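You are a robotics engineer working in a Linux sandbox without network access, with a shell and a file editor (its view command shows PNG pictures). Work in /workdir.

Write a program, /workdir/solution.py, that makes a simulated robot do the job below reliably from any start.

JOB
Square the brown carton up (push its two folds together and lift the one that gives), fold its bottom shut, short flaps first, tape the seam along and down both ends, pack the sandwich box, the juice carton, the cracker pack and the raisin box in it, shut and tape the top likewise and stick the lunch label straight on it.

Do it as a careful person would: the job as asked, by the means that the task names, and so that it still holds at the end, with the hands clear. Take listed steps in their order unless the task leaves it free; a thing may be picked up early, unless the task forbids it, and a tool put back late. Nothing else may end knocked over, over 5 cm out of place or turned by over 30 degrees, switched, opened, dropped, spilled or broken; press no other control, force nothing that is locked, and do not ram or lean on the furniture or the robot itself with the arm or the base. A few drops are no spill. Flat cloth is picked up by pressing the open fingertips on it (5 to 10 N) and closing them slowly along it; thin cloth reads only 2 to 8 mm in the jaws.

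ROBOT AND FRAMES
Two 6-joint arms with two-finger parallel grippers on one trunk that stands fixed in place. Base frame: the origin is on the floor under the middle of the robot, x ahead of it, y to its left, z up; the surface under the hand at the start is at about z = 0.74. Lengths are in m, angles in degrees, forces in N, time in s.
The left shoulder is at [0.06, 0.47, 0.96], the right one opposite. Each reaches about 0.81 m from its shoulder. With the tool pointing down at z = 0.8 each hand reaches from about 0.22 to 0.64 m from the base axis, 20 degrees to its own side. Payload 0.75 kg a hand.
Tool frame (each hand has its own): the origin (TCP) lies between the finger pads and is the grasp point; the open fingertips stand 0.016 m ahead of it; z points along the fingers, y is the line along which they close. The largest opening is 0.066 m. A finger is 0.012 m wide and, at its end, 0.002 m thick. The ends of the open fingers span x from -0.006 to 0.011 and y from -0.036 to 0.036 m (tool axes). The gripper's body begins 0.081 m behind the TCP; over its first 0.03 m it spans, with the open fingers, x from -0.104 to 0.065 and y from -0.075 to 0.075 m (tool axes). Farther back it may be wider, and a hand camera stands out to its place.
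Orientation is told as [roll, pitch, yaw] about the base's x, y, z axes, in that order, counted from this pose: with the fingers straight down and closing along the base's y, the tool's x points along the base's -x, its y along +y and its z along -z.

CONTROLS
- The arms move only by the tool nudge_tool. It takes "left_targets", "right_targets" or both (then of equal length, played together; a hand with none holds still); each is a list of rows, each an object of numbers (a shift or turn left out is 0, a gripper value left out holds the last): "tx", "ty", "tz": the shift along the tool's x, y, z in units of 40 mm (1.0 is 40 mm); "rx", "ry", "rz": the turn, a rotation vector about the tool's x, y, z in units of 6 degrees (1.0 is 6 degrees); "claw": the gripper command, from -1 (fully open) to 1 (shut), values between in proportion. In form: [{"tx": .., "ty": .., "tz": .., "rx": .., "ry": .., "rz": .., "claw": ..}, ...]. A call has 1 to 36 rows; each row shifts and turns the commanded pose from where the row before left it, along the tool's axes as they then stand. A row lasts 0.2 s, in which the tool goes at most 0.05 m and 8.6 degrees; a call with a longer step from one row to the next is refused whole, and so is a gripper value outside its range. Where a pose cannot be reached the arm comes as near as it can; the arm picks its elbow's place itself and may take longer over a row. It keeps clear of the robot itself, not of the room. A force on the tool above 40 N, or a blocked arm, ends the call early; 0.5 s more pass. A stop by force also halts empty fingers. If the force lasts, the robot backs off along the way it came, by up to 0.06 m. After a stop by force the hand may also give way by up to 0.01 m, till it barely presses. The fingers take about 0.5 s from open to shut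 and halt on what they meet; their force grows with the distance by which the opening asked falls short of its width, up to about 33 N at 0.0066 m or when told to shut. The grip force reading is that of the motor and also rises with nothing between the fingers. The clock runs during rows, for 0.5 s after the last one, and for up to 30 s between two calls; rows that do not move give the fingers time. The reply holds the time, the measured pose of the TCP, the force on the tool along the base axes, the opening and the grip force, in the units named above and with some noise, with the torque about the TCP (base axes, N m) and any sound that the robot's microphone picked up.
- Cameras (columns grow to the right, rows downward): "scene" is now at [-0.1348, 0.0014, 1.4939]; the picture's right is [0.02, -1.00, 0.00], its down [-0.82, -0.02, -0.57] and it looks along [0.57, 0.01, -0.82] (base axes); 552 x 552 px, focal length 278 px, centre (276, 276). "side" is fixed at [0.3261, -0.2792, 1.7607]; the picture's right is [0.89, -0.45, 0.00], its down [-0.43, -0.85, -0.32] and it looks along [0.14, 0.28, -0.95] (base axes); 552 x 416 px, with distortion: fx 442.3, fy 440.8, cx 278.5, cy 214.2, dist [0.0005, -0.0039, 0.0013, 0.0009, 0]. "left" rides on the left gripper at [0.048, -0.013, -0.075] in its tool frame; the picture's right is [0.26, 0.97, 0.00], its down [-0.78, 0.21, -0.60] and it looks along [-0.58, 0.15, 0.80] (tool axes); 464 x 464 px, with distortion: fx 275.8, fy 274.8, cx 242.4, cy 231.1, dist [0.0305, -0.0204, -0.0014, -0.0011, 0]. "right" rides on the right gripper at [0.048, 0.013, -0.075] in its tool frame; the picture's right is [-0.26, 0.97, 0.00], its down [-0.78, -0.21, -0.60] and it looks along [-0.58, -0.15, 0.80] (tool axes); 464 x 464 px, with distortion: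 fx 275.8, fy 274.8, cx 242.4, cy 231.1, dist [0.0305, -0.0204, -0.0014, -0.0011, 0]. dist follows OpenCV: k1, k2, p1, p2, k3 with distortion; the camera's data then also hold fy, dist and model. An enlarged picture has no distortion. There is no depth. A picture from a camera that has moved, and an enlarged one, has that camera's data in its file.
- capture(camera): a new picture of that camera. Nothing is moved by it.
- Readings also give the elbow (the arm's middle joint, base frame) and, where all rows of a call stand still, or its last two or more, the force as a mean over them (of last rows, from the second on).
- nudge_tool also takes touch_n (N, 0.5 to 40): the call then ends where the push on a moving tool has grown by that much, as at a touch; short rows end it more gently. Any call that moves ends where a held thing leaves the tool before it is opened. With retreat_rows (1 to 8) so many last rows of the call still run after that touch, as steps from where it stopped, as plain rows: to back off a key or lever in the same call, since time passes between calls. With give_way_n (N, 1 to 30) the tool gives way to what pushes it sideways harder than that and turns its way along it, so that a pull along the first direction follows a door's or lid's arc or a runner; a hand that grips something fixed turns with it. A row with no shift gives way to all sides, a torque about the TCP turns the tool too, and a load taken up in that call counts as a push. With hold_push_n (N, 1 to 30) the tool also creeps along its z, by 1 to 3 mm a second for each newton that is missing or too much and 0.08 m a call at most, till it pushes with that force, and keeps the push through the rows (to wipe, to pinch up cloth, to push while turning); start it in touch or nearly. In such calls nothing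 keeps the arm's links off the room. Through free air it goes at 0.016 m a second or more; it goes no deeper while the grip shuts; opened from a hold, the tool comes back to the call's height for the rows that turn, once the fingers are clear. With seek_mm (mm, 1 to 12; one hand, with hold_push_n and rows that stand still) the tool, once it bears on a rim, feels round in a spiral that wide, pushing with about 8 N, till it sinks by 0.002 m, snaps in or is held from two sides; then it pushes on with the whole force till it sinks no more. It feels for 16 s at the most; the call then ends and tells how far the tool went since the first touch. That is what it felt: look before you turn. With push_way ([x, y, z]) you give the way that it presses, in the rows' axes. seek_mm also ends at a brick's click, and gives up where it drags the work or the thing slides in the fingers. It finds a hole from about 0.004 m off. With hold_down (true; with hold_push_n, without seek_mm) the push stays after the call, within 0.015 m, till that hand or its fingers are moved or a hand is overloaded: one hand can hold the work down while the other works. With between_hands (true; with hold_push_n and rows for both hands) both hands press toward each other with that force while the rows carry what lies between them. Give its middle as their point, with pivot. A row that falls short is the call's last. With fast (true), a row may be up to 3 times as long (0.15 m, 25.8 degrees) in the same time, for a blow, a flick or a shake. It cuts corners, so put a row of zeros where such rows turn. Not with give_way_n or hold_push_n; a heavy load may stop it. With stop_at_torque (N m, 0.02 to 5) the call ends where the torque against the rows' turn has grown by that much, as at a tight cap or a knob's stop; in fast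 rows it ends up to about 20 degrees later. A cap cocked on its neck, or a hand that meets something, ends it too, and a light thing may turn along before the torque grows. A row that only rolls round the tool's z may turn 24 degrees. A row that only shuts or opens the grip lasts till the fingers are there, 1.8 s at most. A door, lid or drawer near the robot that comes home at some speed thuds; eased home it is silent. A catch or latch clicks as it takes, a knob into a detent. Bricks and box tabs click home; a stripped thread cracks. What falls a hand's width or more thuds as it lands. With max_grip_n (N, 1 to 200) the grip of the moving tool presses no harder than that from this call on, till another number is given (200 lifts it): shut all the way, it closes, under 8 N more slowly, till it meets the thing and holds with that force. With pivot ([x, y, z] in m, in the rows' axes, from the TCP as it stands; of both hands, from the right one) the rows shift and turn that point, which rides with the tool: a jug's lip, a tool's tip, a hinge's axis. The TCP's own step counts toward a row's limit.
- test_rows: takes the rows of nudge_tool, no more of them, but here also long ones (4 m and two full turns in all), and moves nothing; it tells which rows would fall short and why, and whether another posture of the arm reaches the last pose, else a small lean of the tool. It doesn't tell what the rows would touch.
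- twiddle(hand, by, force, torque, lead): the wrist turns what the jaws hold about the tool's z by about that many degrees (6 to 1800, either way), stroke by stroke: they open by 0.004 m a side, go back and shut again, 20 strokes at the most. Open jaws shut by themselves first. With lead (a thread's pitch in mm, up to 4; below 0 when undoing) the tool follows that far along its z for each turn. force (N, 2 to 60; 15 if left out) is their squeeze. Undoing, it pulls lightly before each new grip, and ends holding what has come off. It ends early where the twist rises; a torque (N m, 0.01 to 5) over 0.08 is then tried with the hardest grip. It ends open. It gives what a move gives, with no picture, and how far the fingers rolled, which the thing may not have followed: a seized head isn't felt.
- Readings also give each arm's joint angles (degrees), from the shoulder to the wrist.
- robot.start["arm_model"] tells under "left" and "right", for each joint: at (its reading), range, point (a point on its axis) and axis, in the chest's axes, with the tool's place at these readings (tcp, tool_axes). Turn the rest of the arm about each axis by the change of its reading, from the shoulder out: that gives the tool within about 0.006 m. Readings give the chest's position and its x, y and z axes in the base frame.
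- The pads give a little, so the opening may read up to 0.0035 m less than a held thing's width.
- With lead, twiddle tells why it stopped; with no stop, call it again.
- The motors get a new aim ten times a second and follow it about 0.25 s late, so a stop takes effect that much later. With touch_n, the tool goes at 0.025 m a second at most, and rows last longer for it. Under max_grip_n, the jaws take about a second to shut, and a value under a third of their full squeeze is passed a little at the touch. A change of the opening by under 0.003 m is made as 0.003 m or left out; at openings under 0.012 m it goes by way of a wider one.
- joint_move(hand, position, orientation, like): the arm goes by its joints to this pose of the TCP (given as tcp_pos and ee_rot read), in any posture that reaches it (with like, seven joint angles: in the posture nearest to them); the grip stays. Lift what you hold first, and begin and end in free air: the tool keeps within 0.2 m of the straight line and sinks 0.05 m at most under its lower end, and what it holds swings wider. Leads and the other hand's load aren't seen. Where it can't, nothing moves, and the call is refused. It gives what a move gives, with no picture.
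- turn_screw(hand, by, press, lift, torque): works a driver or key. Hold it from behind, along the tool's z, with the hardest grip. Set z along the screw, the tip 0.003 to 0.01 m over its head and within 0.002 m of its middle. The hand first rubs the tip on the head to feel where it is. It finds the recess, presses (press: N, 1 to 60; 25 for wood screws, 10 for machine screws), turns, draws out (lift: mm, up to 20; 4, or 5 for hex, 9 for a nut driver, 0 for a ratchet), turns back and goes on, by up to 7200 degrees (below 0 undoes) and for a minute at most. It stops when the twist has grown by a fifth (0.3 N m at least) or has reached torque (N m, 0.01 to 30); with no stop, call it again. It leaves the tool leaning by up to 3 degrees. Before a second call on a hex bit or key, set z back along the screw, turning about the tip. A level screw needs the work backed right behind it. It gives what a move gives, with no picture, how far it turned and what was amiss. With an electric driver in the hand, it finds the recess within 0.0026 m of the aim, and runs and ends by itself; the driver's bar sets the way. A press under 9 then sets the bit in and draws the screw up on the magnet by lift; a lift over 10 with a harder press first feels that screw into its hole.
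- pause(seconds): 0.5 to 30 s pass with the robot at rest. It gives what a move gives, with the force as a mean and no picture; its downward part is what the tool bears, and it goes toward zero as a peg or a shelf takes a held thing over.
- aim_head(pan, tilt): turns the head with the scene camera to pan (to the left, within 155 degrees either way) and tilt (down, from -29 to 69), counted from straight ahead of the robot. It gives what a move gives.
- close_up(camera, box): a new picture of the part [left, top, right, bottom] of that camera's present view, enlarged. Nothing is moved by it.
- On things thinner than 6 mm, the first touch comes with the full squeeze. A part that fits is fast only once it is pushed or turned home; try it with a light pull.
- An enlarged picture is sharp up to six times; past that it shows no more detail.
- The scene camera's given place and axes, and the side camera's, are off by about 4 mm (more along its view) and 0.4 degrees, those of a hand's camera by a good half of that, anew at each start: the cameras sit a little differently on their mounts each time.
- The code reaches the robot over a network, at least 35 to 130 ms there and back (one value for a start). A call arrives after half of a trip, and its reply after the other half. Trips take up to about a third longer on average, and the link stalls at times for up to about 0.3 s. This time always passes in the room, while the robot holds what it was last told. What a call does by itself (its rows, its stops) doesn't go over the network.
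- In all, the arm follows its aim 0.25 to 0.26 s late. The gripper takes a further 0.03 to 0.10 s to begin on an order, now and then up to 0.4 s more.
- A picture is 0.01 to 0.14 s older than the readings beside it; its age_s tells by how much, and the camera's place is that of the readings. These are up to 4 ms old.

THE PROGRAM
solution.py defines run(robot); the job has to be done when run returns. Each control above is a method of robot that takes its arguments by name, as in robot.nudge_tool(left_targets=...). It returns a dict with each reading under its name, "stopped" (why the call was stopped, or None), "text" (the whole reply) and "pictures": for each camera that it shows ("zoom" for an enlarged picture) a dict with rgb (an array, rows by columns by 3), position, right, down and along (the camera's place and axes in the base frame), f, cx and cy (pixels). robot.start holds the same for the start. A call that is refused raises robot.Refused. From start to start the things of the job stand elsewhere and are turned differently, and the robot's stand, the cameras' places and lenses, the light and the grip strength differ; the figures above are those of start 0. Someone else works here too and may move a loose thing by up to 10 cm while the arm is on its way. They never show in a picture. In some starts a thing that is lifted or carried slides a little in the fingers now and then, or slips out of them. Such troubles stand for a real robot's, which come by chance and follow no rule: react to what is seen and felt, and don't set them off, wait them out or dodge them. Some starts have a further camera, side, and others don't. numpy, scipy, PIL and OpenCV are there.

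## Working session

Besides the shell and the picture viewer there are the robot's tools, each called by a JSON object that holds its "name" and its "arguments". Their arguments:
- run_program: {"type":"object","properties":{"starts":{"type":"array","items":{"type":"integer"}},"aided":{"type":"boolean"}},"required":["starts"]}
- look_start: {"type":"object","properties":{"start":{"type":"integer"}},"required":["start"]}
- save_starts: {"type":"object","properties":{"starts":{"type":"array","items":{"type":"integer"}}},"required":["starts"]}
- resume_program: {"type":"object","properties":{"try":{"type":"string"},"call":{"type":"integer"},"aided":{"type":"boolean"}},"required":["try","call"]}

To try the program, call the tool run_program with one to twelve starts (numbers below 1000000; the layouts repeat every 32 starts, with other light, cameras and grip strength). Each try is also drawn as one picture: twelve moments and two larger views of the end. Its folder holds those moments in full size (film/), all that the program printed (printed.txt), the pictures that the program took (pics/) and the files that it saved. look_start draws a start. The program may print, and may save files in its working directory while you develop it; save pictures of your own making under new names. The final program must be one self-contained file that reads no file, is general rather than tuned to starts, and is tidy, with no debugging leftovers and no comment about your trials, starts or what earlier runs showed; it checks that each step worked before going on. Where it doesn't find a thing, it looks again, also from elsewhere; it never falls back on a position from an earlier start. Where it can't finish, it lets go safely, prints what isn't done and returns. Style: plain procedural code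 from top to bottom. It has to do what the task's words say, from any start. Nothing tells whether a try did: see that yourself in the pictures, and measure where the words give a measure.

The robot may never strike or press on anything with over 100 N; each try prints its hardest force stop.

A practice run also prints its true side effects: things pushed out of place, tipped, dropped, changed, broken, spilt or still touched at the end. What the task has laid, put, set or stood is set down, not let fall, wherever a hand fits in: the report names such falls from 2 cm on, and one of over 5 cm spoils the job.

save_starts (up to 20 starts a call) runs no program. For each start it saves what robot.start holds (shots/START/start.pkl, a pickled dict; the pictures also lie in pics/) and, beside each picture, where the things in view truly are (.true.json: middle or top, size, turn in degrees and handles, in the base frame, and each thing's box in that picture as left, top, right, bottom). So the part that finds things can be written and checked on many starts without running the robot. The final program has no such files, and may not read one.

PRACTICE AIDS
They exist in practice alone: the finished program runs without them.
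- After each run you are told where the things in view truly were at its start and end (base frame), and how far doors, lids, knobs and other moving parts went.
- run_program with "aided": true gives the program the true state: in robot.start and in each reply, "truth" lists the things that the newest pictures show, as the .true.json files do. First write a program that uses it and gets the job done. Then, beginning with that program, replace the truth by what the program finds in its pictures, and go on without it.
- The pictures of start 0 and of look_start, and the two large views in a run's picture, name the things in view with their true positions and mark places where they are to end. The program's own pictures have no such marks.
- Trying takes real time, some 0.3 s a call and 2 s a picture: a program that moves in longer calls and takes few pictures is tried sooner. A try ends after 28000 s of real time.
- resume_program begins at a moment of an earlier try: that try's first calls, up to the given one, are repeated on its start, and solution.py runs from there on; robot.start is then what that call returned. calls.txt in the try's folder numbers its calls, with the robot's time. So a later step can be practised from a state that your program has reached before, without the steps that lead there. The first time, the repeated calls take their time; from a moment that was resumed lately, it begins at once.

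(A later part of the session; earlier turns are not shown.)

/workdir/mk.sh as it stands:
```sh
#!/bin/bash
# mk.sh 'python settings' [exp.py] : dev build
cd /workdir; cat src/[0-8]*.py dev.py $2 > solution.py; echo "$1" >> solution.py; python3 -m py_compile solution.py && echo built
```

```bash
cd /workdir && cp -r src old/src_ctx12a && ./mk.sh "WATCH=()" && cat src/00_base.py
```

```text
built
"""Square up, tape, pack, shut and label a lunch carton with two arms."""
from contextlib import suppress
from itertools import product

import cv2
import numpy as np
from scipy.ndimage import map_coordinates
from scipy.spatial.transform import Rotation

X, Y, Z = np.eye(3)
TABLE = 0.74
HANDS = ("left", "right")
SIDE = {"left": -1, "right": 1}
S = {}  # what the program knows: readings, commands, calibration


class Trouble(Exception):
    """A step cannot be done."""


# ---------------------------------------------------------------- geometry

def sind(a):
    return np.sin(np.radians(a))


def cosd(a):
    return np.cos(np.radians(a))


def atand(y, x):
    return np.degrees(np.arctan2(y, x))


def wrap(a, period=360):
    return (a + period / 2) % period - period / 2


def norm(v):
    return float(np.linalg.norm(v))


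def unit(v):
    return np.asarray(v, float) / norm(v)


def vec(*v):
    return np.array(v, float)


def rx(a):
    c, s = cosd(a), sind(a)
    return np.array([[1, 0, 0], [0, c, -s], [0, s, c]])


def ry(a):
    c, s = cosd(a), sind(a)
    return np.array([[c, 0, s], [0, 1, 0], [-s, 0, c]])


def rz(a):
    c, s = cosd(a), sind(a)
    return np.array([[c, -s, 0], [s, c, 0], [0, 0, 1]])


def turn(vector):
    return Rotation.from_rotvec(vector, degrees=True).as_matrix()


def rotvec(R):
    return Rotation.from_matrix(R).as_rotvec(degrees=True)


def heading(azimuth, tilt=90):
    """A direction at this azimuth, tilted this far from straight down."""
    return vec(cosd(azimuth) * sind(tilt), sind(azimuth) * sind(tilt), -cosd(tilt))


def axes(z, x=None, y=None):
    """Tool axes with the fingers along z, and x or y as near as can be to the given one."""
    z = unit(z)
    if y is not None:
        x = np.cross(y, z)
    x = unit(x - z * np.dot(x, z))
    return np.column_stack([x, np.cross(z, x), z])


def tip_at(point, R):
    """The tool pose that has the fingertips at this point."""
    return point - 0.016 * R[:, 2], R


def blend(a, b, t):
    return a[0] + (b[0] - a[0]) * t, a[1] @ turn(rotvec(a[1].T @ b[1]) * t)


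def compose(a, b):
    return a[0] + a[1] @ b[0], a[1] @ b[1]


def inverse(a):
    return -a[1].T @ a[0], a[1].T


def shifted(pose, by):
    return pose[0] + by, pose[1]


# -------------------------------------------------------------- kinematics

DOWN = np.diag([-1.0, 1.0, -1.0])
Q_LOW = vec(-175, -104, 2, -175, -105, -175)
Q_HIGH = vec(175, 70, 178, 175, 126, 175)
UPPER_ARM = vec(0.05955, 0, 0.3)
FOREARM, HAND = 0.3, 0.1997
SAG = vec(0, 0.11, 0.09, 0.5, 0.2, 0.5)  # degrees per N m of the arm's own weight
GIVE = vec(0.76, 0.22, 0.24, 0.65, 0.2, 5.5)  # degrees per N m from outside
FRICTION = vec(0.08, 0.66, 0.4, 0.14, 0.18, 0.12)  # degrees by which a moving joint trails


def shoulder(hand):
    return vec(0.06, -0.47 * SIDE[hand], 0.96)


def bearing(hand, point):
    d = point - shoulder(hand)
    return atand(d[1], d[0])


def links(hand, q):
    """The joints' axes and places, and the tool's pose."""
    s = SIDE[hand]
    waist = rz(s * q[0])
    upper = waist @ ry(q[1])
    fore = upper @ ry(q[2])
    fork = fore @ rz(s * q[3])
    R = fork @ ry(q[4]) @ rz(s * q[5])
    top = shoulder(hand)
    elbow = top + upper @ UPPER_ARM
    wrist = elbow + FOREARM * fore[:, 2]
    axis = np.array([s * Z, waist[:, 1], waist[:, 1], s * fore[:, 2], fork[:, 1], s * R[:, 2]])
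    return axis, np.array([top, top, elbow, wrist, wrist, wrist]), (wrist + HAND * R[:, 2], R)


def forward(hand, q):
    return links(hand, q)[2]


def arm_angles(hand, wrist):
    """The first three joint angles that put the wrist here, or as near as the arm reaches."""
    d, upper = wrist - shoulder(hand), norm(UPPER_ARM)
    c = np.clip((d @ d - upper ** 2 - FOREARM ** 2) / (2 * upper * FOREARM), -1, 1)
    bend, crook = np.degrees(np.arccos(c)), atand(UPPER_ARM[0], UPPER_ARM[2])
    lift = atand(np.hypot(d[0], d[1]), d[2]) - atand(FOREARM * sind(bend), upper + FOREARM * c) - crook
    return vec(SIDE[hand] * atand(d[1], d[0]), lift, bend + crook)


def postures(hand, pose, margin=0.0):
    """The sets of joint angles that reach this pose."""
    s, wrist = SIDE[hand], pose[0] - HAND * pose[1][:, 2]
    if norm(wrist - shoulder(hand)) > norm(UPPER_ARM) + FOREARM:
        return []
    arm = arm_angles(hand, wrist)
    M = (rz(s * arm[0]) @ ry(arm[1] + arm[2])).T @ pose[1]
    pitch = np.degrees(np.arccos(np.clip(M[2, 2], -1, 1)))
    both = [vec(*arm, s * atand(f * M[1, 2], f * M[0, 2]), f * pitch, s * atand(f * M[2, 1], -f * M[2, 0])) for f in (1, -1)]
    return [q for q in both if np.all(q > Q_LOW + margin) and np.all(q < Q_HIGH - margin)]


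def nearest_posture(hand, pose, like):
    found = postures(hand, pose)
    if not found:
        raise Trouble(f"the {hand} hand cannot reach {np.round(pose[0], 3)}")
    return min(found, key=lambda q: np.abs(q - like).sum())


def ease(hand, poses, pitch=1):
    """The posture from which the arm best follows these poses, and how many degrees it has to spare.

    A wrist that is pitched to the same side as `pitch` is preferred.
    """
    best = (None, -90)
    for first in postures(hand, poses[0]):
        way = [first]
        for pose in poses[1:]:
            way += sorted(postures(hand, pose), key=lambda q: np.abs(q - way[-1]).sum())[:1]
        if len(way) == len(poses):
            way = np.array(way)
            jump = np.abs(np.diff(way, axis=0)).max(initial=0)
            spare = min((way - Q_LOW).min(), (Q_HIGH - way).min(), (way[:, 4] * np.sign(first[4])).min() - 10, way[:, 2].min() - 20, 70 - jump)
            spare = min(spare, 25 if first[4] * pitch > 0 else 18) - np.abs(way[:, [3, 5]]).mean() / 20
            best = max(best, (first, spare), key=lambda b: b[1])
    return best


def droop(hand, q):
    """How far the joints give way under the arm's weight and its load."""
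    axis, at, (p, R) = links(hand, q)
    top, elbow, wrist = at[1], at[2], at[3]
    masses = [(1, 0.8, top + 0.75 * (elbow - top)), (2, 1.11, elbow + 0.49 * (wrist - elbow)),
              (4, 0.53, wrist + 0.058 * R[:, 2]), (5, 0.59, wrist + R @ vec(-0.024, 0, 0.112))]
    torque = np.zeros(6)
    for last, mass, centre in masses:
        torque[:last + 1] += (np.cross(centre - at, -9.81 * mass * Z) * axis).sum(1)[:last + 1]
    mass, centre = S["load"][hand]
    outside = np.cross(p + R @ centre - at, -9.81 * mass * Z) - np.cross(p + R @ S["point"][hand] - at, S["push"][hand])
    return SAG * torque + GIVE * (outside * axis).sum(1)


# ------------------------------------------------------------------ motion

def call(name, **arguments):
    try:
        reply = getattr(S["robot"], name)(**arguments)
    except S["robot"].Refused as refusal:
        raise stop(str(refusal))
    if "left_tcp_pos" in reply:
        S["reading"] = reply
    return reply


def read_joints(hand):
    return np.delete(S["reading"][hand + "_joint angles"], 2)


def read_pose(hand):
    r = S["reading"]
    return np.array(r[hand + "_tcp_pos"]), Rotation.from_euler("xyz", r[hand + "_ee_rot"], degrees=True).as_matrix() @ DOWN


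def corrected(hand, q, pose, offset):
    """A pose as read, put right by the offsets of the joints."""
    return compose(compose(forward(hand, q + offset), inverse(forward(hand, q))), pose)


def pose_of(hand):
    """Where the tool truly is."""
    return corrected(hand, read_joints(hand), read_pose(hand), S["offset"][hand])


def aim_of(hand):
    """Where the tool was last meant to be."""
    return forward(hand, S["aim"][hand])


def width_of(hand):
    return S["reading"][hand + "_gripper_width"]


def force_on(hand):
    return np.array(S["reading"][hand + "_ft_force"])


def begin(robot):
    S.clear()
    S.update(robot=robot, reading=robot.start, aim={}, sent={}, lean={}, load={}, push={}, point={}, order={}, lost={},
             offset={}, mount={}, head=np.zeros(6), things={}, at={}, held={}, holding=None, without={}, drags=0, misses=0, done=[], doubts=[])
    for hand in HANDS:
        S["offset"][hand], S["mount"][hand] = np.zeros(6), np.zeros(6)
        S["load"][hand], S["point"][hand] = (0.0, np.zeros(3)), 0.016 * Z
        take_stock(hand)


def take_stock(hand):
    """Start afresh from where the arm has come to rest."""
    S["aim"][hand] = read_joints(hand) + S["offset"][hand]
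    S["sent"][hand], S["lean"][hand], S["push"][hand] = read_pose(hand), np.zeros(6), np.zeros(3)
    S["order"][hand], S["lost"][hand] = read_joints(hand), True


def command_for(hand, q):
    """The joint command that brings the arm truly to q, against sag and friction."""
    order = q - S["offset"][hand] - droop(hand, q)
    S["lean"][hand] = np.clip(S["lean"][hand] + (order - S["order"][hand]) / 0.15, -1, 1)
    S["aim"][hand], S["order"][hand] = q, order
    return np.clip(order + FRICTION * S["lean"][hand], Q_LOW + 0.2, Q_HIGH - 0.2)


def swing(hand, q):
    """Go by the joints; this also tells the arm its command anew after a stop."""
    order = command_for(hand, q)
    p, R = forward(hand, order)
    angles = Rotation.from_matrix(R @ DOWN).as_euler("xyz", degrees=True)
    reply = call("joint_move", hand=hand, position=p.tolist(), orientation=angles.tolist(),
                 like=np.insert(order, 2, 0).tolist())
    S["sent"][hand], S["lost"][hand] = (p, R), False
    if reply["stopped"]:
        raise stop(reply["stopped"])


def stop(why):
    for hand in HANDS:
        take_stock(hand)
        if "left the tool" in why:
            let_go(hand)
    return Trouble(f"a move was cut short ({why.split(';')[0]})")


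def wake(hand):
    if S["lost"][hand]:
        with suppress(Trouble):
            swing(hand, S["aim"][hand])


def row_count(a, b, speed, spin):
    return int(np.ceil(max(norm(b[0] - a[0]) / speed, norm(rotvec(a[1].T @ b[1])) / spin) / 0.2 - 1e-6))


def move(left=None, right=None, speed=0.12, spin=32, rest=0, grip=None, push=None, least=1, **options):
    """Take one hand or both through these poses on straight lines, pushing with the given forces."""
    ways = {h: [w] if isinstance(w, tuple) else list(w) for h, w in zip(HANDS, (left, right)) if w is not None}
    for h in ways:
        wake(h)
    steps = {h: [] for h in ways}
    last = {h: aim_of(h) for h in ways}
    for goals in zip(*ways.values()):
        n = max([least] + [row_count(last[h], g, speed, spin) for h, g in zip(ways, goals)])
        for h, g in zip(ways, goals):
            steps[h] += [blend(last[h], g, (k + 1) / n) for k in range(n)]
            last[h] = g
    joints, orders = {}, {}
    for h in ways:
        joints[h] = [S["aim"][h]]
        for pose in steps[h]:
            joints[h].append(nearest_posture(h, pose, joints[h][-1]))
    for h in ways:
        orders[h] = []
        pushes = np.linspace(S["push"][h], (push or {}).get(h, S["push"][h]), len(joints[h]))
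        for q, S["push"][h] in zip(joints[h][1:], pushes[1:]):
            orders[h].append(forward(h, command_for(h, q)))
        orders[h] += orders[h][-1:] * rest
    play(orders, grip or {}, options)


def play(orders, grip, options):
    lines = {h: [S["sent"][h]] for h in orders}
    for goals in zip(*orders.values()):
        n = max([1] + [row_count(lines[h][-1], g, 0.24, 42) for h, g in zip(orders, goals)])
        for h, g in zip(orders, goals):
            lines[h] += [blend(lines[h][-1], g, (k + 1) / n) for k in range(n)]
    total = len(next(iter(lines.values()))) - 1
    for first in range(0, total, 36):
        parts = {h: line[first:first + 37] for h, line in lines.items()}
        targets = {h + "_targets": [as_row(a, b, grip.get(h)) for a, b in zip(part, part[1:])] for h, part in parts.items()}
        reply = call("nudge_tool", **targets, **options)
        if reply["stopped"] or "out of reach" in reply["text"]:
            raise stop(reply["stopped"] or "out of reach")
        for h, part in parts.items():
            S["sent"][h] = part[-1]


def as_row(a, b, opening):
    units = np.r_[a[1].T @ (b[0] - a[0]) / 0.04, rotvec(a[1].T @ b[1]) / 6]
    row = dict(zip(("tx", "ty", "tz", "rx", "ry", "rz"), units.tolist()))
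    if opening is not None:
        row["claw"] = float(np.clip(1 - 2 * opening / 0.066, -1, 1))
    return row


def go(hand, way, grip=None, push=None, **options):
    move(**{hand: way}, grip=None if grip is None else {hand: grip}, push=None if push is None else {hand: push}, **options)


def step(hand, by, **options):
    go(hand, shifted(aim_of(hand), by), **options)


def check_free(hand, limit):
    """Make sure that nothing has held this hand up on its way down."""
    if (pose_of(hand)[0] - aim_of(hand)[0])[2] > limit:
        raise Trouble(f"the {hand} hand has met something")


def jaws(hand, opening, rows=3, **options):
    """Open or shut the fingers to this width; returns the width they have come to."""
    reply = call("nudge_tool", **{hand + "_targets": [as_row(S["sent"][hand], S["sent"][hand], opening)] * rows}, **options)
    if reply["stopped"]:
        raise stop(reply["stopped"])
    return width_of(hand)


# ------------------------------------------------------ ways through free air

CORNERS = np.array([[i, j, k] for i in (0, 1) for j in (0, 1) for k in (0, 1)], float)
GRIPPER = np.vstack([np.linspace(a, b, 4) * (1, s, 1) for s in (-1, 1) for a, b in (
    ((0, 0, 16), (20, 20, -50)), ((0, 36, 16), (20, 55, -50)), ((0, 36, 16), (-20, 55, -50)), ((20, 76, -74), (20, 10, -74)),
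    ((-20, 76, -74), (-20, 10, -74)), ((20, 76, -98), (-20, 76, -98)), ((65, 24, -70), (65, 24, -90)),
    ((-50, 22, -110), (-104, 22, -96)), ((-113, 22, -120), (-60, 22, -137)), ((35, 35, -110), (35, 35, -205)),
    ((-35, 35, -110), (-35, 35, -205)))]) / 1000
HAND_BOXES = np.array([((0, 0, -30), (20, 50, 46)), ((0, 0, -86), (20, 76, 12)), ((-24, 0, -103), (89, 24, 34)), ((0, 0, -155), (35, 35, 50))]) / 1000
FURNITURE = [((vec(0, 0, TABLE - 1), np.eye(3)), vec(2, 2, 1))]
DECK = vec(0.19, 0, 0.835)  # the front edge of the robot's deck
BODY = [((vec(*middle), np.eye(3)), vec(*half)) for middle, half in (  # the robot's deck, its mast and the feet of its arms
    (DECK - (1, 0, 1), (1, 2, 1)), ((-0.2, 0, 1.2), (0.08, 0.06, 0.4)),
    ((0.06, -0.47, 0.83), (0.11, 0.09, 0.085)), ((0.06, 0.47, 0.83), (0.11, 0.09, 0.085)))]
HOME = {h: vec(0.22, -0.42 * SIDE[h], 1.24) for h in HANDS}  # a place for the wrist that is clear of everything


def placed(pose, points):
    return pose[0] + points @ pose[1].T


def lattice(low, high, spacing=0.03):
    """Points all over a box."""
    lines = [np.unique(np.linspace(a, b, int((b - a) / spacing) + 2)) for a, b in zip(low, high)]
    return np.stack(np.meshgrid(*lines), -1).reshape(-1, 3)


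def footprint(x, half):
    """Points all over a rectangle, deep enough in the table to tell how far it overlaps a thing."""
    return placed((vec(x[0], x[1], TABLE - 0.1), rz(x[2])), lattice((-half[0], -half[1], 0), (*half, 0), 0.014))


def mark(name, pose, low, high):
    """Note a box that the arms have to keep clear of, in the axes of this pose; it reaches down to the floor."""
    low = (*low[:2], -TABLE)
    S["things"][name] = (compose(pose, (np.add(low, high) / 2, np.eye(3))), np.subtract(high, low) / 2)


def take_up(hand, name, points, load=(0.0, np.zeros(3))):
    """Note that this hand holds a thing that takes up these points in the tool's axes."""
    S["holding"], S["held"], S["load"][hand], S["taken at"] = name, {hand: points}, load, aim_of(hand)
    S["things"].pop(name, None)


def let_go(hand):
    S["holding"], S["held"], S["load"][hand] = None, {}, (0.0, np.zeros(3))


def gap_to(points, boxes):
    """The least distance of the points from these boxes, each given by its pose and half sides."""
    middles, turns, halves = (np.array(part) for part in zip(*[(p, R, half) for (p, R), half in boxes]))
    out = np.abs((points - middles[:, None]) @ turns) - halves[:, None]
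    return (np.linalg.norm(np.maximum(out, 0), axis=2) + np.minimum(out.max(2), 0)).min()


def arm_boxes(hand):
    _, at, (p, R) = links(hand, S["aim"][hand])
    forearm = ((at[2] + at[3]) / 2, axes(at[3] - at[2], x=Z)), vec(0.035, 0.035, 0.17)
    return [((p + R @ middle, R), half) for middle, half in HAND_BOXES] + [forearm]


def obstacles(hand):
    """The boxes that this hand keeps clear of: the room, the robot's body and its other arm."""
    return FURNITURE + BODY + list(S["things"].values()) + arm_boxes(HANDS[hand == "left"])


def clearance(hand, q, boxes):
    _, at, pose = links(hand, q)
    forearm = np.linspace(at[2], at[3], 5) - 0.035 * Z
    return gap_to(np.vstack([placed(pose, GRIPPER), placed(pose, S["held"].get(hand, GRIPPER[:1])), forearm]), boxes)


def wrist_of(hand, q):
    return links(hand, q)[1][3]


def leg(hand, a, b):
    """Postures on the way from a to b, the wrist on a straight line and its joints turning evenly."""
    first, last = wrist_of(hand, a), wrist_of(hand, b)
    count = int(max(np.abs(b - a).max() / 7, norm(last - first) / 0.035)) + 1
    return [np.r_[arm_angles(hand, first + (last - first) * t), (a + (b - a) * t)[3:]] for t in np.arange(1, count + 1) / count]


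def route(hand, start, end):
    """The shortest chain of legs that keeps clear of the things, by way of raised postures where needed."""
    stops, boxes = [start, end], obstacles(hand)
    for q in (start, end):
        out = [wrist_of(hand, q) - shoulder(hand) + up * Z for up in (0.06, 0.12, 0.2)]
        wrists = [shoulder(hand) + d * min(1, 0.53 / norm(d)) for d in out] + [HOME[hand]]
        stops += [np.r_[arm_angles(hand, w), q[3:]] for w in wrists]
    gaps = [clearance(hand, q, boxes) for q in stops]
    queue, done = [(0, 0, [])], set()
    while True:
        queue.sort(key=lambda entry: entry[0])
        cost, at, legs = queue.pop(0)
        if at == 1:
            return legs
        if at in done:
            continue
        done.add(at)
        for to in set(range(len(stops))) - done:
            way = leg(hand, stops[at], stops[to])
            need = min(0.03, gaps[at] - 0.003 if at == 0 else 1, gaps[to] - 0.003 if to == 1 else 1)
            short = max(0, need - min(clearance(hand, q, boxes) for q in way))
            queue.append((cost + len(way) + 2 + 10000 * short, to, legs + way))


def travel(hand, end, grip=None):
    """Go through free air to this posture; the wrist passes its stretched posture only at home, by its joints."""
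    wake(hand)
    S["push"][hand] = np.zeros(3)
    if S["aim"][hand][4] * end[4] < 0:
        before, after = (np.r_[arm_angles(hand, HOME[hand]), 0, s * 22 * np.sign(end[4]), end[5]] for s in (-1, 1))
        travel(hand, before, grip)
        swing(hand, after)
    play({hand: [forward(hand, command_for(hand, q)) for q in route(hand, S["aim"][hand], end)]}, {hand: grip}, {})
    if norm(pose_of(hand)[0] - aim_of(hand)[0]) > 0.008:
        note("TROUBLE astray", hand, pose_of(hand)[0] - aim_of(hand)[0])
        swing(hand, end)


def approach(hand, poses, grip=None):
    """Travel to the first of these poses, in the posture from which the arm best follows the rest."""
    q = ease(hand, poses, S["aim"][hand][4])[0]
    if q is None:
        raise Trouble(f"the {hand} hand cannot reach {np.round(poses[-1][0], 3)}")
    travel(hand, q, grip)


def park(*hands):
    for hand in hands:
        home = np.r_[arm_angles(hand, HOME[hand]), 0, 100, 0]
        if np.abs(S["aim"][hand] - home).max() > 5:
            travel(hand, home)


def lack(room, wanted):
    """A penalty for having less room than wanted; it grows steeply where hardly any is left."""
    return (max(0.0, wanted - room) ** 2 + 100 * max(0.0, 0.3 * wanted - room) ** 2) * 1e4


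def crowding(points, wanted=0.02, but=("carton",)):
    """A penalty for points that come near the things, but for those named."""
    return lack(gap_to(points, [box for name, box in S["things"].items() if name not in but]), wanted)


def strain(hand, poses, but=("carton",)):
    """A penalty for poses at the limits of the arm, or with little room round the hand."""
    stretch = max(norm(p - HAND * R[:, 2] - shoulder(hand)) for p, R in poses)
    points = np.vstack([placed(pose, GRIPPER) for pose in poses])
    room = crowding(points, 0.02, but) + lack(gap_to(points, BODY), 0.02)
    return lack(0.575 - stretch, 0.05) + lack(ease(hand, poses)[1] / 1000, 0.005) + room
```

{"name": "run_program", "arguments": {"starts": [106,81,83,86,88,90], "aided": true}}

```text
start 106: the program ran to its end; ended at 1007 s after 523 calls; force stops 0; side effects: none; picture: runs/107_start106/film.png
truly, at the start (base frame, m): brown carton middle [0.498, -0.055, 0.742], turned -73.0 degrees; sandwich box middle [0.57, 0.378, 0.764], turned 2.0 degrees; brown carton inside top [0.456, -0.069, 0.818], turned -73.0 degrees; juice carton middle [0.572, 0.301, 0.763], turned 2.0 degrees; cracker pack middle [0.574, 0.228, 0.758], turned 2.0 degrees; raisin box middle [0.576, 0.158, 0.755], turned 2.0 degrees; lunch label middle [0.612, -0.365, 0.815], turned -85.0 degrees; brown carton left bottom flap middle [0.408, -0.052, 0.748], turned to 0.0 degrees (shut 90.0, open 0.0); brown carton front bottom flap middle [0.413, -0.082, 0.742], turned to 0.0 degrees (shut 90.0, open 0.0); brown carton left wall middle [0.489, -0.027, 0.748], turned to 2.0 degrees (shut 90.0, open 0.0); brown carton back bottom flap middle [0.458, -0.225, 0.751], turned to 0.0 degrees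 (shut 90.0, open 0.0); brown carton back wall middle [0.542, -0.199, 0.751], turned to 178.0 degrees (shut 90.0, open 0.0); brown carton left top flap middle [0.571, -0.002, 0.748], turned to 0.0 degrees (shut 90.0, open 0.0); brown carton front top flap middle [0.583, -0.029, 0.742], turned to 0.0 degrees (shut 90.0, open 0.0); brown carton back top flap middle [0.627, -0.173, 0.751], turned to 0.0 degrees (shut 90.0, open 0.0)
truly, at the end (base frame, m): brown carton middle [0.445, 0.005, 0.792], turned -35.0 degrees; sandwich box middle [0.348, -0.023, 0.767], turned 57.0 degrees; brown carton inside top [0.401, -0.058, 0.748], turned -35.0 degrees; juice carton middle [0.451, -0.09, 0.766], turned 55.0 degrees; cracker pack middle [0.406, -0.051, 0.757], turned 55.0 degrees; raisin box middle [0.415, -0.031, 0.782], turned 55.0 degrees; lunch label middle [0.389, -0.076, 0.845], turned -125.0 degrees; red tape gun middle [0.426, -0.444, 0.769], turned -88.0 degrees; brown carton back wall middle [0.361, -0.124, 0.792], turned to 91.6 degrees (shut 90.0, open 0.0); brown carton back top flap middle [0.383, -0.092, 0.843], turned to 90.2 degrees (shut 90.0, open 0.0)
truly, parts that move: brown carton left bottom flap turns from 90 (shut) to 0 (open) degrees: 0 at the start, 0 to 133.1 on the way, 89.7 at the end; brown carton front bottom flap turns from 90 (shut) to 0 (open) degrees: 0 at the start, -1.9 to 90.3 on the way, 90 at the end; brown carton left wall turns from 90 (shut) to 0 (open) degrees: 2 at the start, 2 to 135 on the way, 88.4 at the end; brown carton back bottom flap turns from 90 (shut) to 0 (open) degrees: 0 at the start, -1.5 to 90.3 on the way, 90 at the end; brown carton back wall turns from 90 (shut) to 0 (open) degrees: 178 at the start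, 45 to 178 on the way, 91.6 at the end; brown carton left top flap turns from 90 (shut) to 0 (open) degrees: 0 at the start, 0 to 124.2 on the way, 89.9 at the end; brown carton front top flap turns from 90 (shut) to 0 (open) degrees: 0 at the start, 0 to 90.3 on the way, 90.2 at the end; brown carton back top flap turns from 90 (shut) to 0 (open) degrees: 0 at the start, -1.5 to 90.3 on the way, 90.2 at the end
The carton is packed, taped and labelled.

start 81: the program ran to its end; ended at 985 s after 523 calls; force stops 0; side effects: none; picture: runs/107_start81/film.png
truly, at the start (base frame, m): brown carton middle [0.457, 0.02, 0.742], turned -91.0 degrees; sandwich box middle [0.56, 0.342, 0.764], turned -85.0 degrees; brown carton inside top [0.412, 0.02, 0.819], turned -91.0 degrees; juice carton middle [0.482, 0.335, 0.763], turned -85.0 degrees; cracker pack middle [0.409, 0.328, 0.758], turned -85.0 degrees; raisin box middle [0.34, 0.322, 0.755], turned -85.0 degrees; lunch label middle [0.51, -0.329, 0.815], turned -91.0 degrees; brown carton back bottom flap middle [0.366, -0.129, 0.751], turned to 0.2 degrees (shut 90.0, open 0.0); brown carton front bottom flap middle [0.368, 0.021, 0.742], turned to 0.0 degrees (shut 90.0, open 0.0); brown carton left bottom flap middle [0.373, 0.051, 0.749], turned to 0.0 degrees (shut 90.0, open 0.0); brown carton back wall middle [0.454, -0.13, 0.751], turned to 178.0 degrees (shut 90.0, open 0.0); brown carton left wall middle [0.457, 0.05, 0.749], turned to 2.0 degrees (shut 90.0, open 0.0); lunch tray middle [0.452, 0.332, 0.745], turned -85.0 degrees; brown carton back top flap middle [0.543, -0.132, 0.751], turned to 0.0 degrees (shut 90.0, open 0.0); brown carton front top flap middle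 [0.546, 0.018, 0.742], turned to 0.0 degrees (shut 90.0, open 0.0); brown carton left top flap middle [0.542, 0.048, 0.749], turned to 0.0 degrees (shut 90.0, open 0.0)
truly, at the end (base frame, m): brown carton middle [0.388, 0.015, 0.792], turned -29.0 degrees; sandwich box middle [0.293, -0.018, 0.767], turned 61.0 degrees; juice carton middle [0.405, -0.079, 0.766], turned 60.0 degrees; cracker pack middle [0.352, -0.046, 0.757], turned 59.0 degrees; raisin box middle [0.366, -0.024, 0.782], turned 62.0 degrees; lunch label middle [0.348, -0.073, 0.845], turned -119.0 degrees; red tape gun middle [0.374, -0.341, 0.769], turned -87.0 degrees; lunch tray middle [0.452, 0.332, 0.745], turned -85.0 degrees; brown carton back wall middle [0.317, -0.121, 0.792], turned to 91.3 degrees (shut 90.0, open 0.0); brown carton back top flap middle [0.335, -0.087, 0.843], turned to 90.2 degrees (shut 90.0, open 0.0)
truly, parts that move: brown carton back bottom flap turns from 90 (shut) to 0 (open) degrees: 0.2 at the start, 0.2 to 90.4 on the way, 90 at the end; brown carton front bottom flap turns from 90 (shut) to 0 (open) degrees: 0 at the start, -1.8 to 90.3 on the way, 90 at the end; brown carton left bottom flap turns from 90 (shut) to 0 (open) degrees: 0 at the start, 0 to 135.6 on the way, 89.7 at the end; brown carton back wall turns from 90 (shut) to 0 (open) degrees: 178 at the start, 45 to 178 on the way, 91.3 at the end; brown carton left wall turns from 90 (shut) to 0 (open) degrees: 2 at the start, 2 to 135 on the way, 88.7 at the end; brown carton back top flap turns from 90 (shut) to 0 (open) degrees: 0 at the start, -1.5 to 90.3 on the way, 90.2 at the end; brown carton front top flap turns from 90 (shut) to 0 (open) degrees: 0 at the start, -0.2 to 90.3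 on the way, 90.2 at the end; brown carton left top flap turns from 90 (shut) to 0 (open) degrees: 0 at the start, 0 to 122.6 on the way, 89.9 at the end
The carton is packed, taped and labelled.

start 83: the program ran to its end; ended at 1014 s after 519 calls; force stops 0; side effects: none; picture: runs/107_start83/film.png
truly, at the start (base frame, m): brown carton middle [0.521, -0.018, 0.742], turned -98.0 degrees; sandwich box middle [0.454, 0.428, 0.764], turned 34.0 degrees; brown carton inside top [0.477, -0.011, 0.818], turned -98.0 degrees; juice carton middle [0.497, 0.363, 0.763], turned 34.0 degrees; cracker pack middle [0.538, 0.302, 0.758], turned 34.0 degrees; raisin box middle [0.577, 0.244, 0.755], turned 34.0 degrees; lunch label middle [0.596, -0.382, 0.815], turned -71.0 degrees; brown carton back bottom flap middle [0.412, -0.153, 0.751], turned to 0.0 degrees (shut 90.0, open 0.0); brown carton front bottom flap middle [0.433, -0.005, 0.742], turned to 0.0 degrees (shut 90.0, open 0.0); brown carton left bottom flap middle [0.441, 0.024, 0.748], turned to 0.0 degrees (shut 90.0, open 0.0); brown carton back wall middle [0.5, -0.166, 0.751], turned to 178.0 degrees (shut 90.0, open 0.0); brown carton left wall middle [0.525, 0.012, 0.748], turned to 2.0 degrees (shut 90.0, open 0.0); lunch tray middle [0.514, 0.338, 0.745], turned 34.0 degrees; brown carton back top flap middle [0.588, -0.179, 0.751], turned to 0.0 degrees (shut 90.0, open 0.0); brown carton front top flap middle [0.609, -0.03, 0.742], turned to 0.0 degrees (shut 90.0, open 0.0); brown carton left top flap middle [0.61, 0.0, 0.748], turned to 0.0 degrees (shut 90.0, open 0.0)
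truly, at the end (base frame, m): brown carton middle [0.404, 0.017, 0.792], turned -31.0 degrees; sandwich box middle [0.315, -0.017, 0.767], turned 58.0 degrees; brown carton inside top [0.364, -0.048, 0.748], turned -31.0 degrees; juice carton middle [0.421, -0.076, 0.766], turned 59.0 degrees; cracker pack middle [0.373, -0.044, 0.757], turned 59.0 degrees; raisin box middle [0.384, -0.025, 0.782], turned 59.0 degrees; lunch label middle [0.358, -0.068, 0.845], turned -120.0 degrees; red tape gun middle [0.42, -0.41, 0.769], turned -94.0 degrees; brown carton back wall middle [0.33, -0.117, 0.792], turned to 92.6 degrees (shut 90.0, open 0.0); brown carton back top flap middle [0.35, -0.085, 0.843], turned to 90.2 degrees (shut 90.0, open 0.0)
truly, parts that move: brown carton back bottom flap turns from 90 (shut) to 0 (open) degrees: 0 at the start, -1.5 to 90.3 on the way, 90 at the end; brown carton front bottom flap turns from 90 (shut) to 0 (open) degrees: 0 at the start, -1.5 to 90.3 on the way, 90 at the end; brown carton left bottom flap turns from 90 (shut) to 0 (open) degrees: 0 at the start, 0 to 134.8 on the way, 89.7 at the end; brown carton back wall turns from 90 (shut) to 0 (open) degrees: 178 at the start, 45 to 178 on the way, 92.6 at the end; brown carton left wall turns from 90 (shut) to 0 (open) degrees: 2 at the start, 2 to 135 on the way, 87.4 at the end; brown carton back top flap turns from 90 (shut) to 0 (open) degrees: 0 at the start, -1.3 to 90.3 on the way, 90.2 at the end; brown carton front top flap turns from 90 (shut) to 0 (open) degrees: 0 at the start, 0 to 90.3 on the way, 90.2 at the end; brown carton left top flap turns from 90 (shut) to 0 (open) degrees: 0 at the start, 0 to 122.2 on the way, 89.9 at the end
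The carton is packed, taped and labelled.

start 86: the program ran to its end; ended at 1012 s after 530 calls; force stops 0; side effects: none; picture: runs/107_start86/film.png
truly, at the start (base frame, m): brown carton middle [0.441, 0.053, 0.742], turned -97.0 degrees; sandwich box middle [0.576, 0.324, 0.764], turned -90.0 degrees; brown carton inside top [0.397, 0.059, 0.818], turned -97.0 degrees; juice carton middle [0.498, 0.325, 0.763], turned -90.0 degrees; cracker pack middle [0.425, 0.325, 0.758], turned -90.0 degrees; raisin box middle [0.355, 0.326, 0.755], turned -90.0 degrees; lunch label middle [0.515, -0.301, 0.815], turned -121.0 degrees; lunch tray middle [0.468, 0.325, 0.745], turned -90.0 degrees; brown carton back bottom flap middle [0.335, -0.085, 0.751], turned to 0.0 degrees (shut 90.0, open 0.0); brown carton back wall middle [0.423, -0.095, 0.751], turned to 178.0 degrees (shut 90.0, open 0.0); brown carton front bottom flap middle [0.353, 0.064, 0.742], turned to 0.0 degrees (shut 90.0, open 0.0); brown carton left bottom flap middle [0.361, 0.093, 0.748], turned to 0.0 degrees (shut 90.0, open 0.0); brown carton left wall middle [0.445, 0.083, 0.748], turned to 2.0 degrees (shut 90.0, open 0.0); brown carton back top flap middle [0.511, -0.106, 0.751], turned to 0.0 degrees (shut 90.0, open 0.0); brown carton front top flap middle [0.529, 0.043, 0.742], turned to 0.0 degrees (shut 90.0, open 0.0); brown carton left top flap middle [0.529, 0.073, 0.748], turned to 0.0 degrees (shut 90.0, open 0.0)
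truly, at the end (base frame, m): brown carton middle [0.38, 0.016, 0.792], turned -29.0 degrees; sandwich box middle [0.289, -0.018, 0.767], turned -117.0 degrees; brown carton inside top [0.343, -0.052, 0.748], turned -29.0 degrees; juice carton middle [0.401, -0.079, 0.766], turned -120.0 degrees; cracker pack middle [0.35, -0.044, 0.757], turned -119.0 degrees; raisin box middle [0.359, -0.026, 0.782], turned -119.0 degrees; lunch label middle [0.34, -0.071, 0.845], turned -119.0 degrees; red tape gun middle [0.345, -0.357, 0.769], turned -93.0 degrees; brown carton back wall middle [0.309, -0.121, 0.792], turned to 91.7 degrees (shut 90.0, open 0.0); brown carton back top flap middle [0.328, -0.088, 0.843], turned to 90.2 degrees (shut 90.0, open 0.0); lunch tray middle [0.468, 0.325, 0.745], turned -90.0 degrees
truly, parts that move: brown carton back bottom flap turns from 90 (shut) to 0 (open) degrees: 0 at the start, 0 to 90.4 on the way, 90 at the end; brown carton back wall turns from 90 (shut) to 0 (open) degrees: 178 at the start, 45 to 178 on the way, 91.7 at the end; brown carton front bottom flap turns from 90 (shut) to 0 (open) degrees: 0 at the start, -1.9 to 90.3 on the way, 90 at the end; brown carton left bottom flap turns from 90 (shut) to 0 (open) degrees: 0 at the start, 0 to 132.5 on the way, 89.7 at the end; brown carton left wall turns from 90 (shut) to 0 (open) degrees: 2 at the start, 2 to 135 on the way, 88.3 at the end; brown carton back top flap turns from 90 (shut) to 0 (open) degrees: 0 at the start, -1.5 to 90.3 on the way, 90.2 at the end; brown carton front top flap turns from 90 (shut) to 0 (open) degrees: 0 at the start, -0.1 to 90.4 on the way, 90.2 at the end; brown carton left top flap turns from 90 (shut) to 0 (open) degrees: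 0 at the start, 0 to 123.9 on the way, 89.9 at the end
Starting the step anew, since the raisin box has been moved.
The carton is packed, taped and labelled.

start 88: the program ran to its end; ended at 999 s after 518 calls; force stops 0; side effects: none; picture: runs/107_start88/film.png
truly, at the start (base frame, m): brown carton middle [0.445, 0.101, 0.742], turned -93.0 degrees; sandwich box middle [0.569, 0.354, 0.764], turned -89.0 degrees; brown carton inside top [0.401, 0.104, 0.818], turned -93.0 degrees; juice carton middle [0.491, 0.353, 0.763], turned -89.0 degrees; cracker pack middle [0.418, 0.351, 0.758], turned -89.0 degrees; raisin box middle [0.348, 0.35, 0.755], turned -89.0 degrees; lunch label middle [0.502, -0.318, 0.815], turned -74.0 degrees; brown carton back bottom flap middle [0.348, -0.044, 0.751], turned to 0.0 degrees (shut 90.0, open 0.0); brown carton front bottom flap middle [0.356, 0.106, 0.742], turned to 0.0 degrees (shut 90.0, open 0.0); brown carton left bottom flap middle [0.362, 0.136, 0.748], turned to 0.0 degrees (shut 90.0, open 0.0); brown carton back wall middle [0.436, -0.049, 0.751], turned to 178.0 degrees (shut 90.0, open 0.0); brown carton left wall middle [0.447, 0.131, 0.748], turned to 2.0 degrees (shut 90.0, open 0.0); lunch tray middle [0.461, 0.352, 0.745], turned -89.0 degrees; brown carton back top flap middle [0.525, -0.054, 0.751], turned to 0.0 degrees (shut 90.0, open 0.0); brown carton front top flap middle [0.534, 0.096, 0.742], turned to 0.0 degrees (shut 90.0, open 0.0); brown carton left top flap middle [0.532, 0.126, 0.748], turned to 0.0 degrees (shut 90.0, open 0.0)
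truly, at the end (base frame, m): brown carton middle [0.377, 0.016, 0.792], turned -28.0 degrees; sandwich box middle [0.284, -0.017, 0.767], turned 60.0 degrees; juice carton middle [0.397, -0.075, 0.766], turned 61.0 degrees; cracker pack middle [0.346, -0.04, 0.757], turned 62.0 degrees; raisin box middle [0.357, -0.02, 0.782], turned 61.0 degrees; lunch label middle [0.334, -0.072, 0.845], turned -118.0 degrees; red tape gun middle [0.371, -0.353, 0.769], turned -90.0 degrees; lunch tray middle [0.461, 0.352, 0.745], turned -89.0 degrees; brown carton back wall middle [0.306, -0.12, 0.792], turned to 90.6 degrees (shut 90.0, open 0.0); brown carton back top flap middle [0.324, -0.087, 0.843], turned to 90.2 degrees (shut 90.0, open 0.0)
truly, parts that move: brown carton back bottom flap turns from 90 (shut) to 0 (open) degrees: 0 at the start, 0 to 90.4 on the way, 90 at the end; brown carton front bottom flap turns from 90 (shut) to 0 (open) degrees: 0 at the start, -1.4 to 90.3 on the way, 90 at the end; brown carton left bottom flap turns from 90 (shut) to 0 (open) degrees: 0 at the start, 0 to 133.4 on the way, 89.7 at the end; brown carton back wall turns from 90 (shut) to 0 (open) degrees: 178 at the start, 45 to 178 on the way, 90.6 at the end; brown carton left wall turns from 90 (shut) to 0 (open) degrees: 2 at the start, 2 to 135 on the way, 89.4 at the end; brown carton back top flap turns from 90 (shut) to 0 (open) degrees: 0 at the start, -2.5 to 90.3 on the way, 90.2 at the end; brown carton front top flap turns from 90 (shut) to 0 (open) degrees: 0 at the start, 0 to 90.4 on the way, 90.2 at the end; brown carton left top flap turns from 90 (shut) to 0 (open) degrees: 0 at the start, 0 to 125.4 on the way, 89.9 at the end
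The carton is packed, taped and labelled.

start 90: the program ran to its end; ended at 970 s after 516 calls; force stops 0; side effects: none; picture: runs/107_start90/film.png
truly, at the start (base frame, m): sandwich box middle [0.492, 0.233, 0.764], turned 176.0 degrees; brown carton inside top [0.457, 0.04, 0.818], turned -119.0 degrees; juice carton middle [0.498, 0.311, 0.763], turned 176.0 degrees; cracker pack middle [0.503, 0.384, 0.758], turned 176.0 degrees; raisin box middle [0.509, 0.454, 0.755], turned 176.0 degrees; lunch label middle [0.559, -0.268, 0.815], turned -99.0 degrees; brown carton back bottom flap middle [0.346, -0.071, 0.751], turned to 0.0 degrees (shut 90.0, open 0.0); brown carton back wall middle [0.424, -0.113, 0.751], turned to 178.0 degrees (shut 90.0, open 0.0); brown carton back top flap middle [0.502, -0.156, 0.751], turned to 0.0 degrees (shut 90.0, open 0.0); brown carton front bottom flap middle [0.418, 0.061, 0.742], turned to 0.0 degrees (shut 90.0, open 0.0); brown carton left bottom flap middle [0.436, 0.085, 0.748], turned to 0.0 degrees (shut 90.0, open 0.0); brown carton left wall middle [0.51, 0.045, 0.748], turned to 2.0 degrees (shut 90.0, open 0.0); brown carton front top flap middle [0.574, -0.024, 0.742], turned to 0.0 degrees (shut 90.0, open 0.0); brown carton left top flap middle [0.585, 0.004, 0.748], turned to 0.0 degrees (shut 90.0, open 0.0); label feeder middle [0.585, -0.272, 0.777], turned -99.0 degrees; lunch tray middle [0.5, 0.341, 0.745], turned 176.0 degrees
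truly, at the end (base frame, m): brown carton middle [0.403, 0.015, 0.792], turned -32.0 degrees; sandwich box middle [0.314, -0.018, 0.767], turned -124.0 degrees; juice carton middle [0.417, -0.082, 0.766], turned -123.0 degrees; cracker pack middle [0.369, -0.052, 0.757], turned -122.0 degrees; raisin box middle [0.383, -0.024, 0.782], turned -122.0 degrees; lunch label middle [0.352, -0.068, 0.845], turned -121.0 degrees; red tape gun middle [0.401, -0.358, 0.769], turned -90.0 degrees; brown carton back wall middle [0.327, -0.118, 0.792], turned to 92.6 degrees (shut 90.0, open 0.0); brown carton back top flap middle [0.347, -0.086, 0.843], turned to 90.2 degrees (shut 90.0, open 0.0)
truly, parts that move: brown carton back bottom flap turns from 90 (shut) to 0 (open) degrees: 0 at the start, -1.3 to 90.4 on the way, 90 at the end; brown carton back wall turns from 90 (shut) to 0 (open) degrees: 178 at the start, 45 to 178 on the way, 92.6 at the end; brown carton back top flap turns from 90 (shut) to 0 (open) degrees: 0 at the start, -1.5 to 90.3 on the way, 90.2 at the end; brown carton front bottom flap turns from 90 (shut) to 0 (open) degrees: 0 at the start, -1.5 to 90.3 on the way, 90 at the end; brown carton left bottom flap turns from 90 (shut) to 0 (open) degrees: 0 at the start, 0 to 133.3 on the way, 89.7 at the end; brown carton left wall turns from 90 (shut) to 0 (open) degrees: 2 at the start, 2 to 135 on the way, 87.4 at the end; brown carton front top flap turns from 90 (shut) to 0 (open) degrees: 0 at the start, -0.3 to 90.4 on the way, 90.2 at the end; brown carton left top flap turns from 90 (shut) to 0 (open) degrees: 0 at the start, 0 to 123.7 on the way, 89.9 at the end
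The carton is packed, taped and labelled.
```

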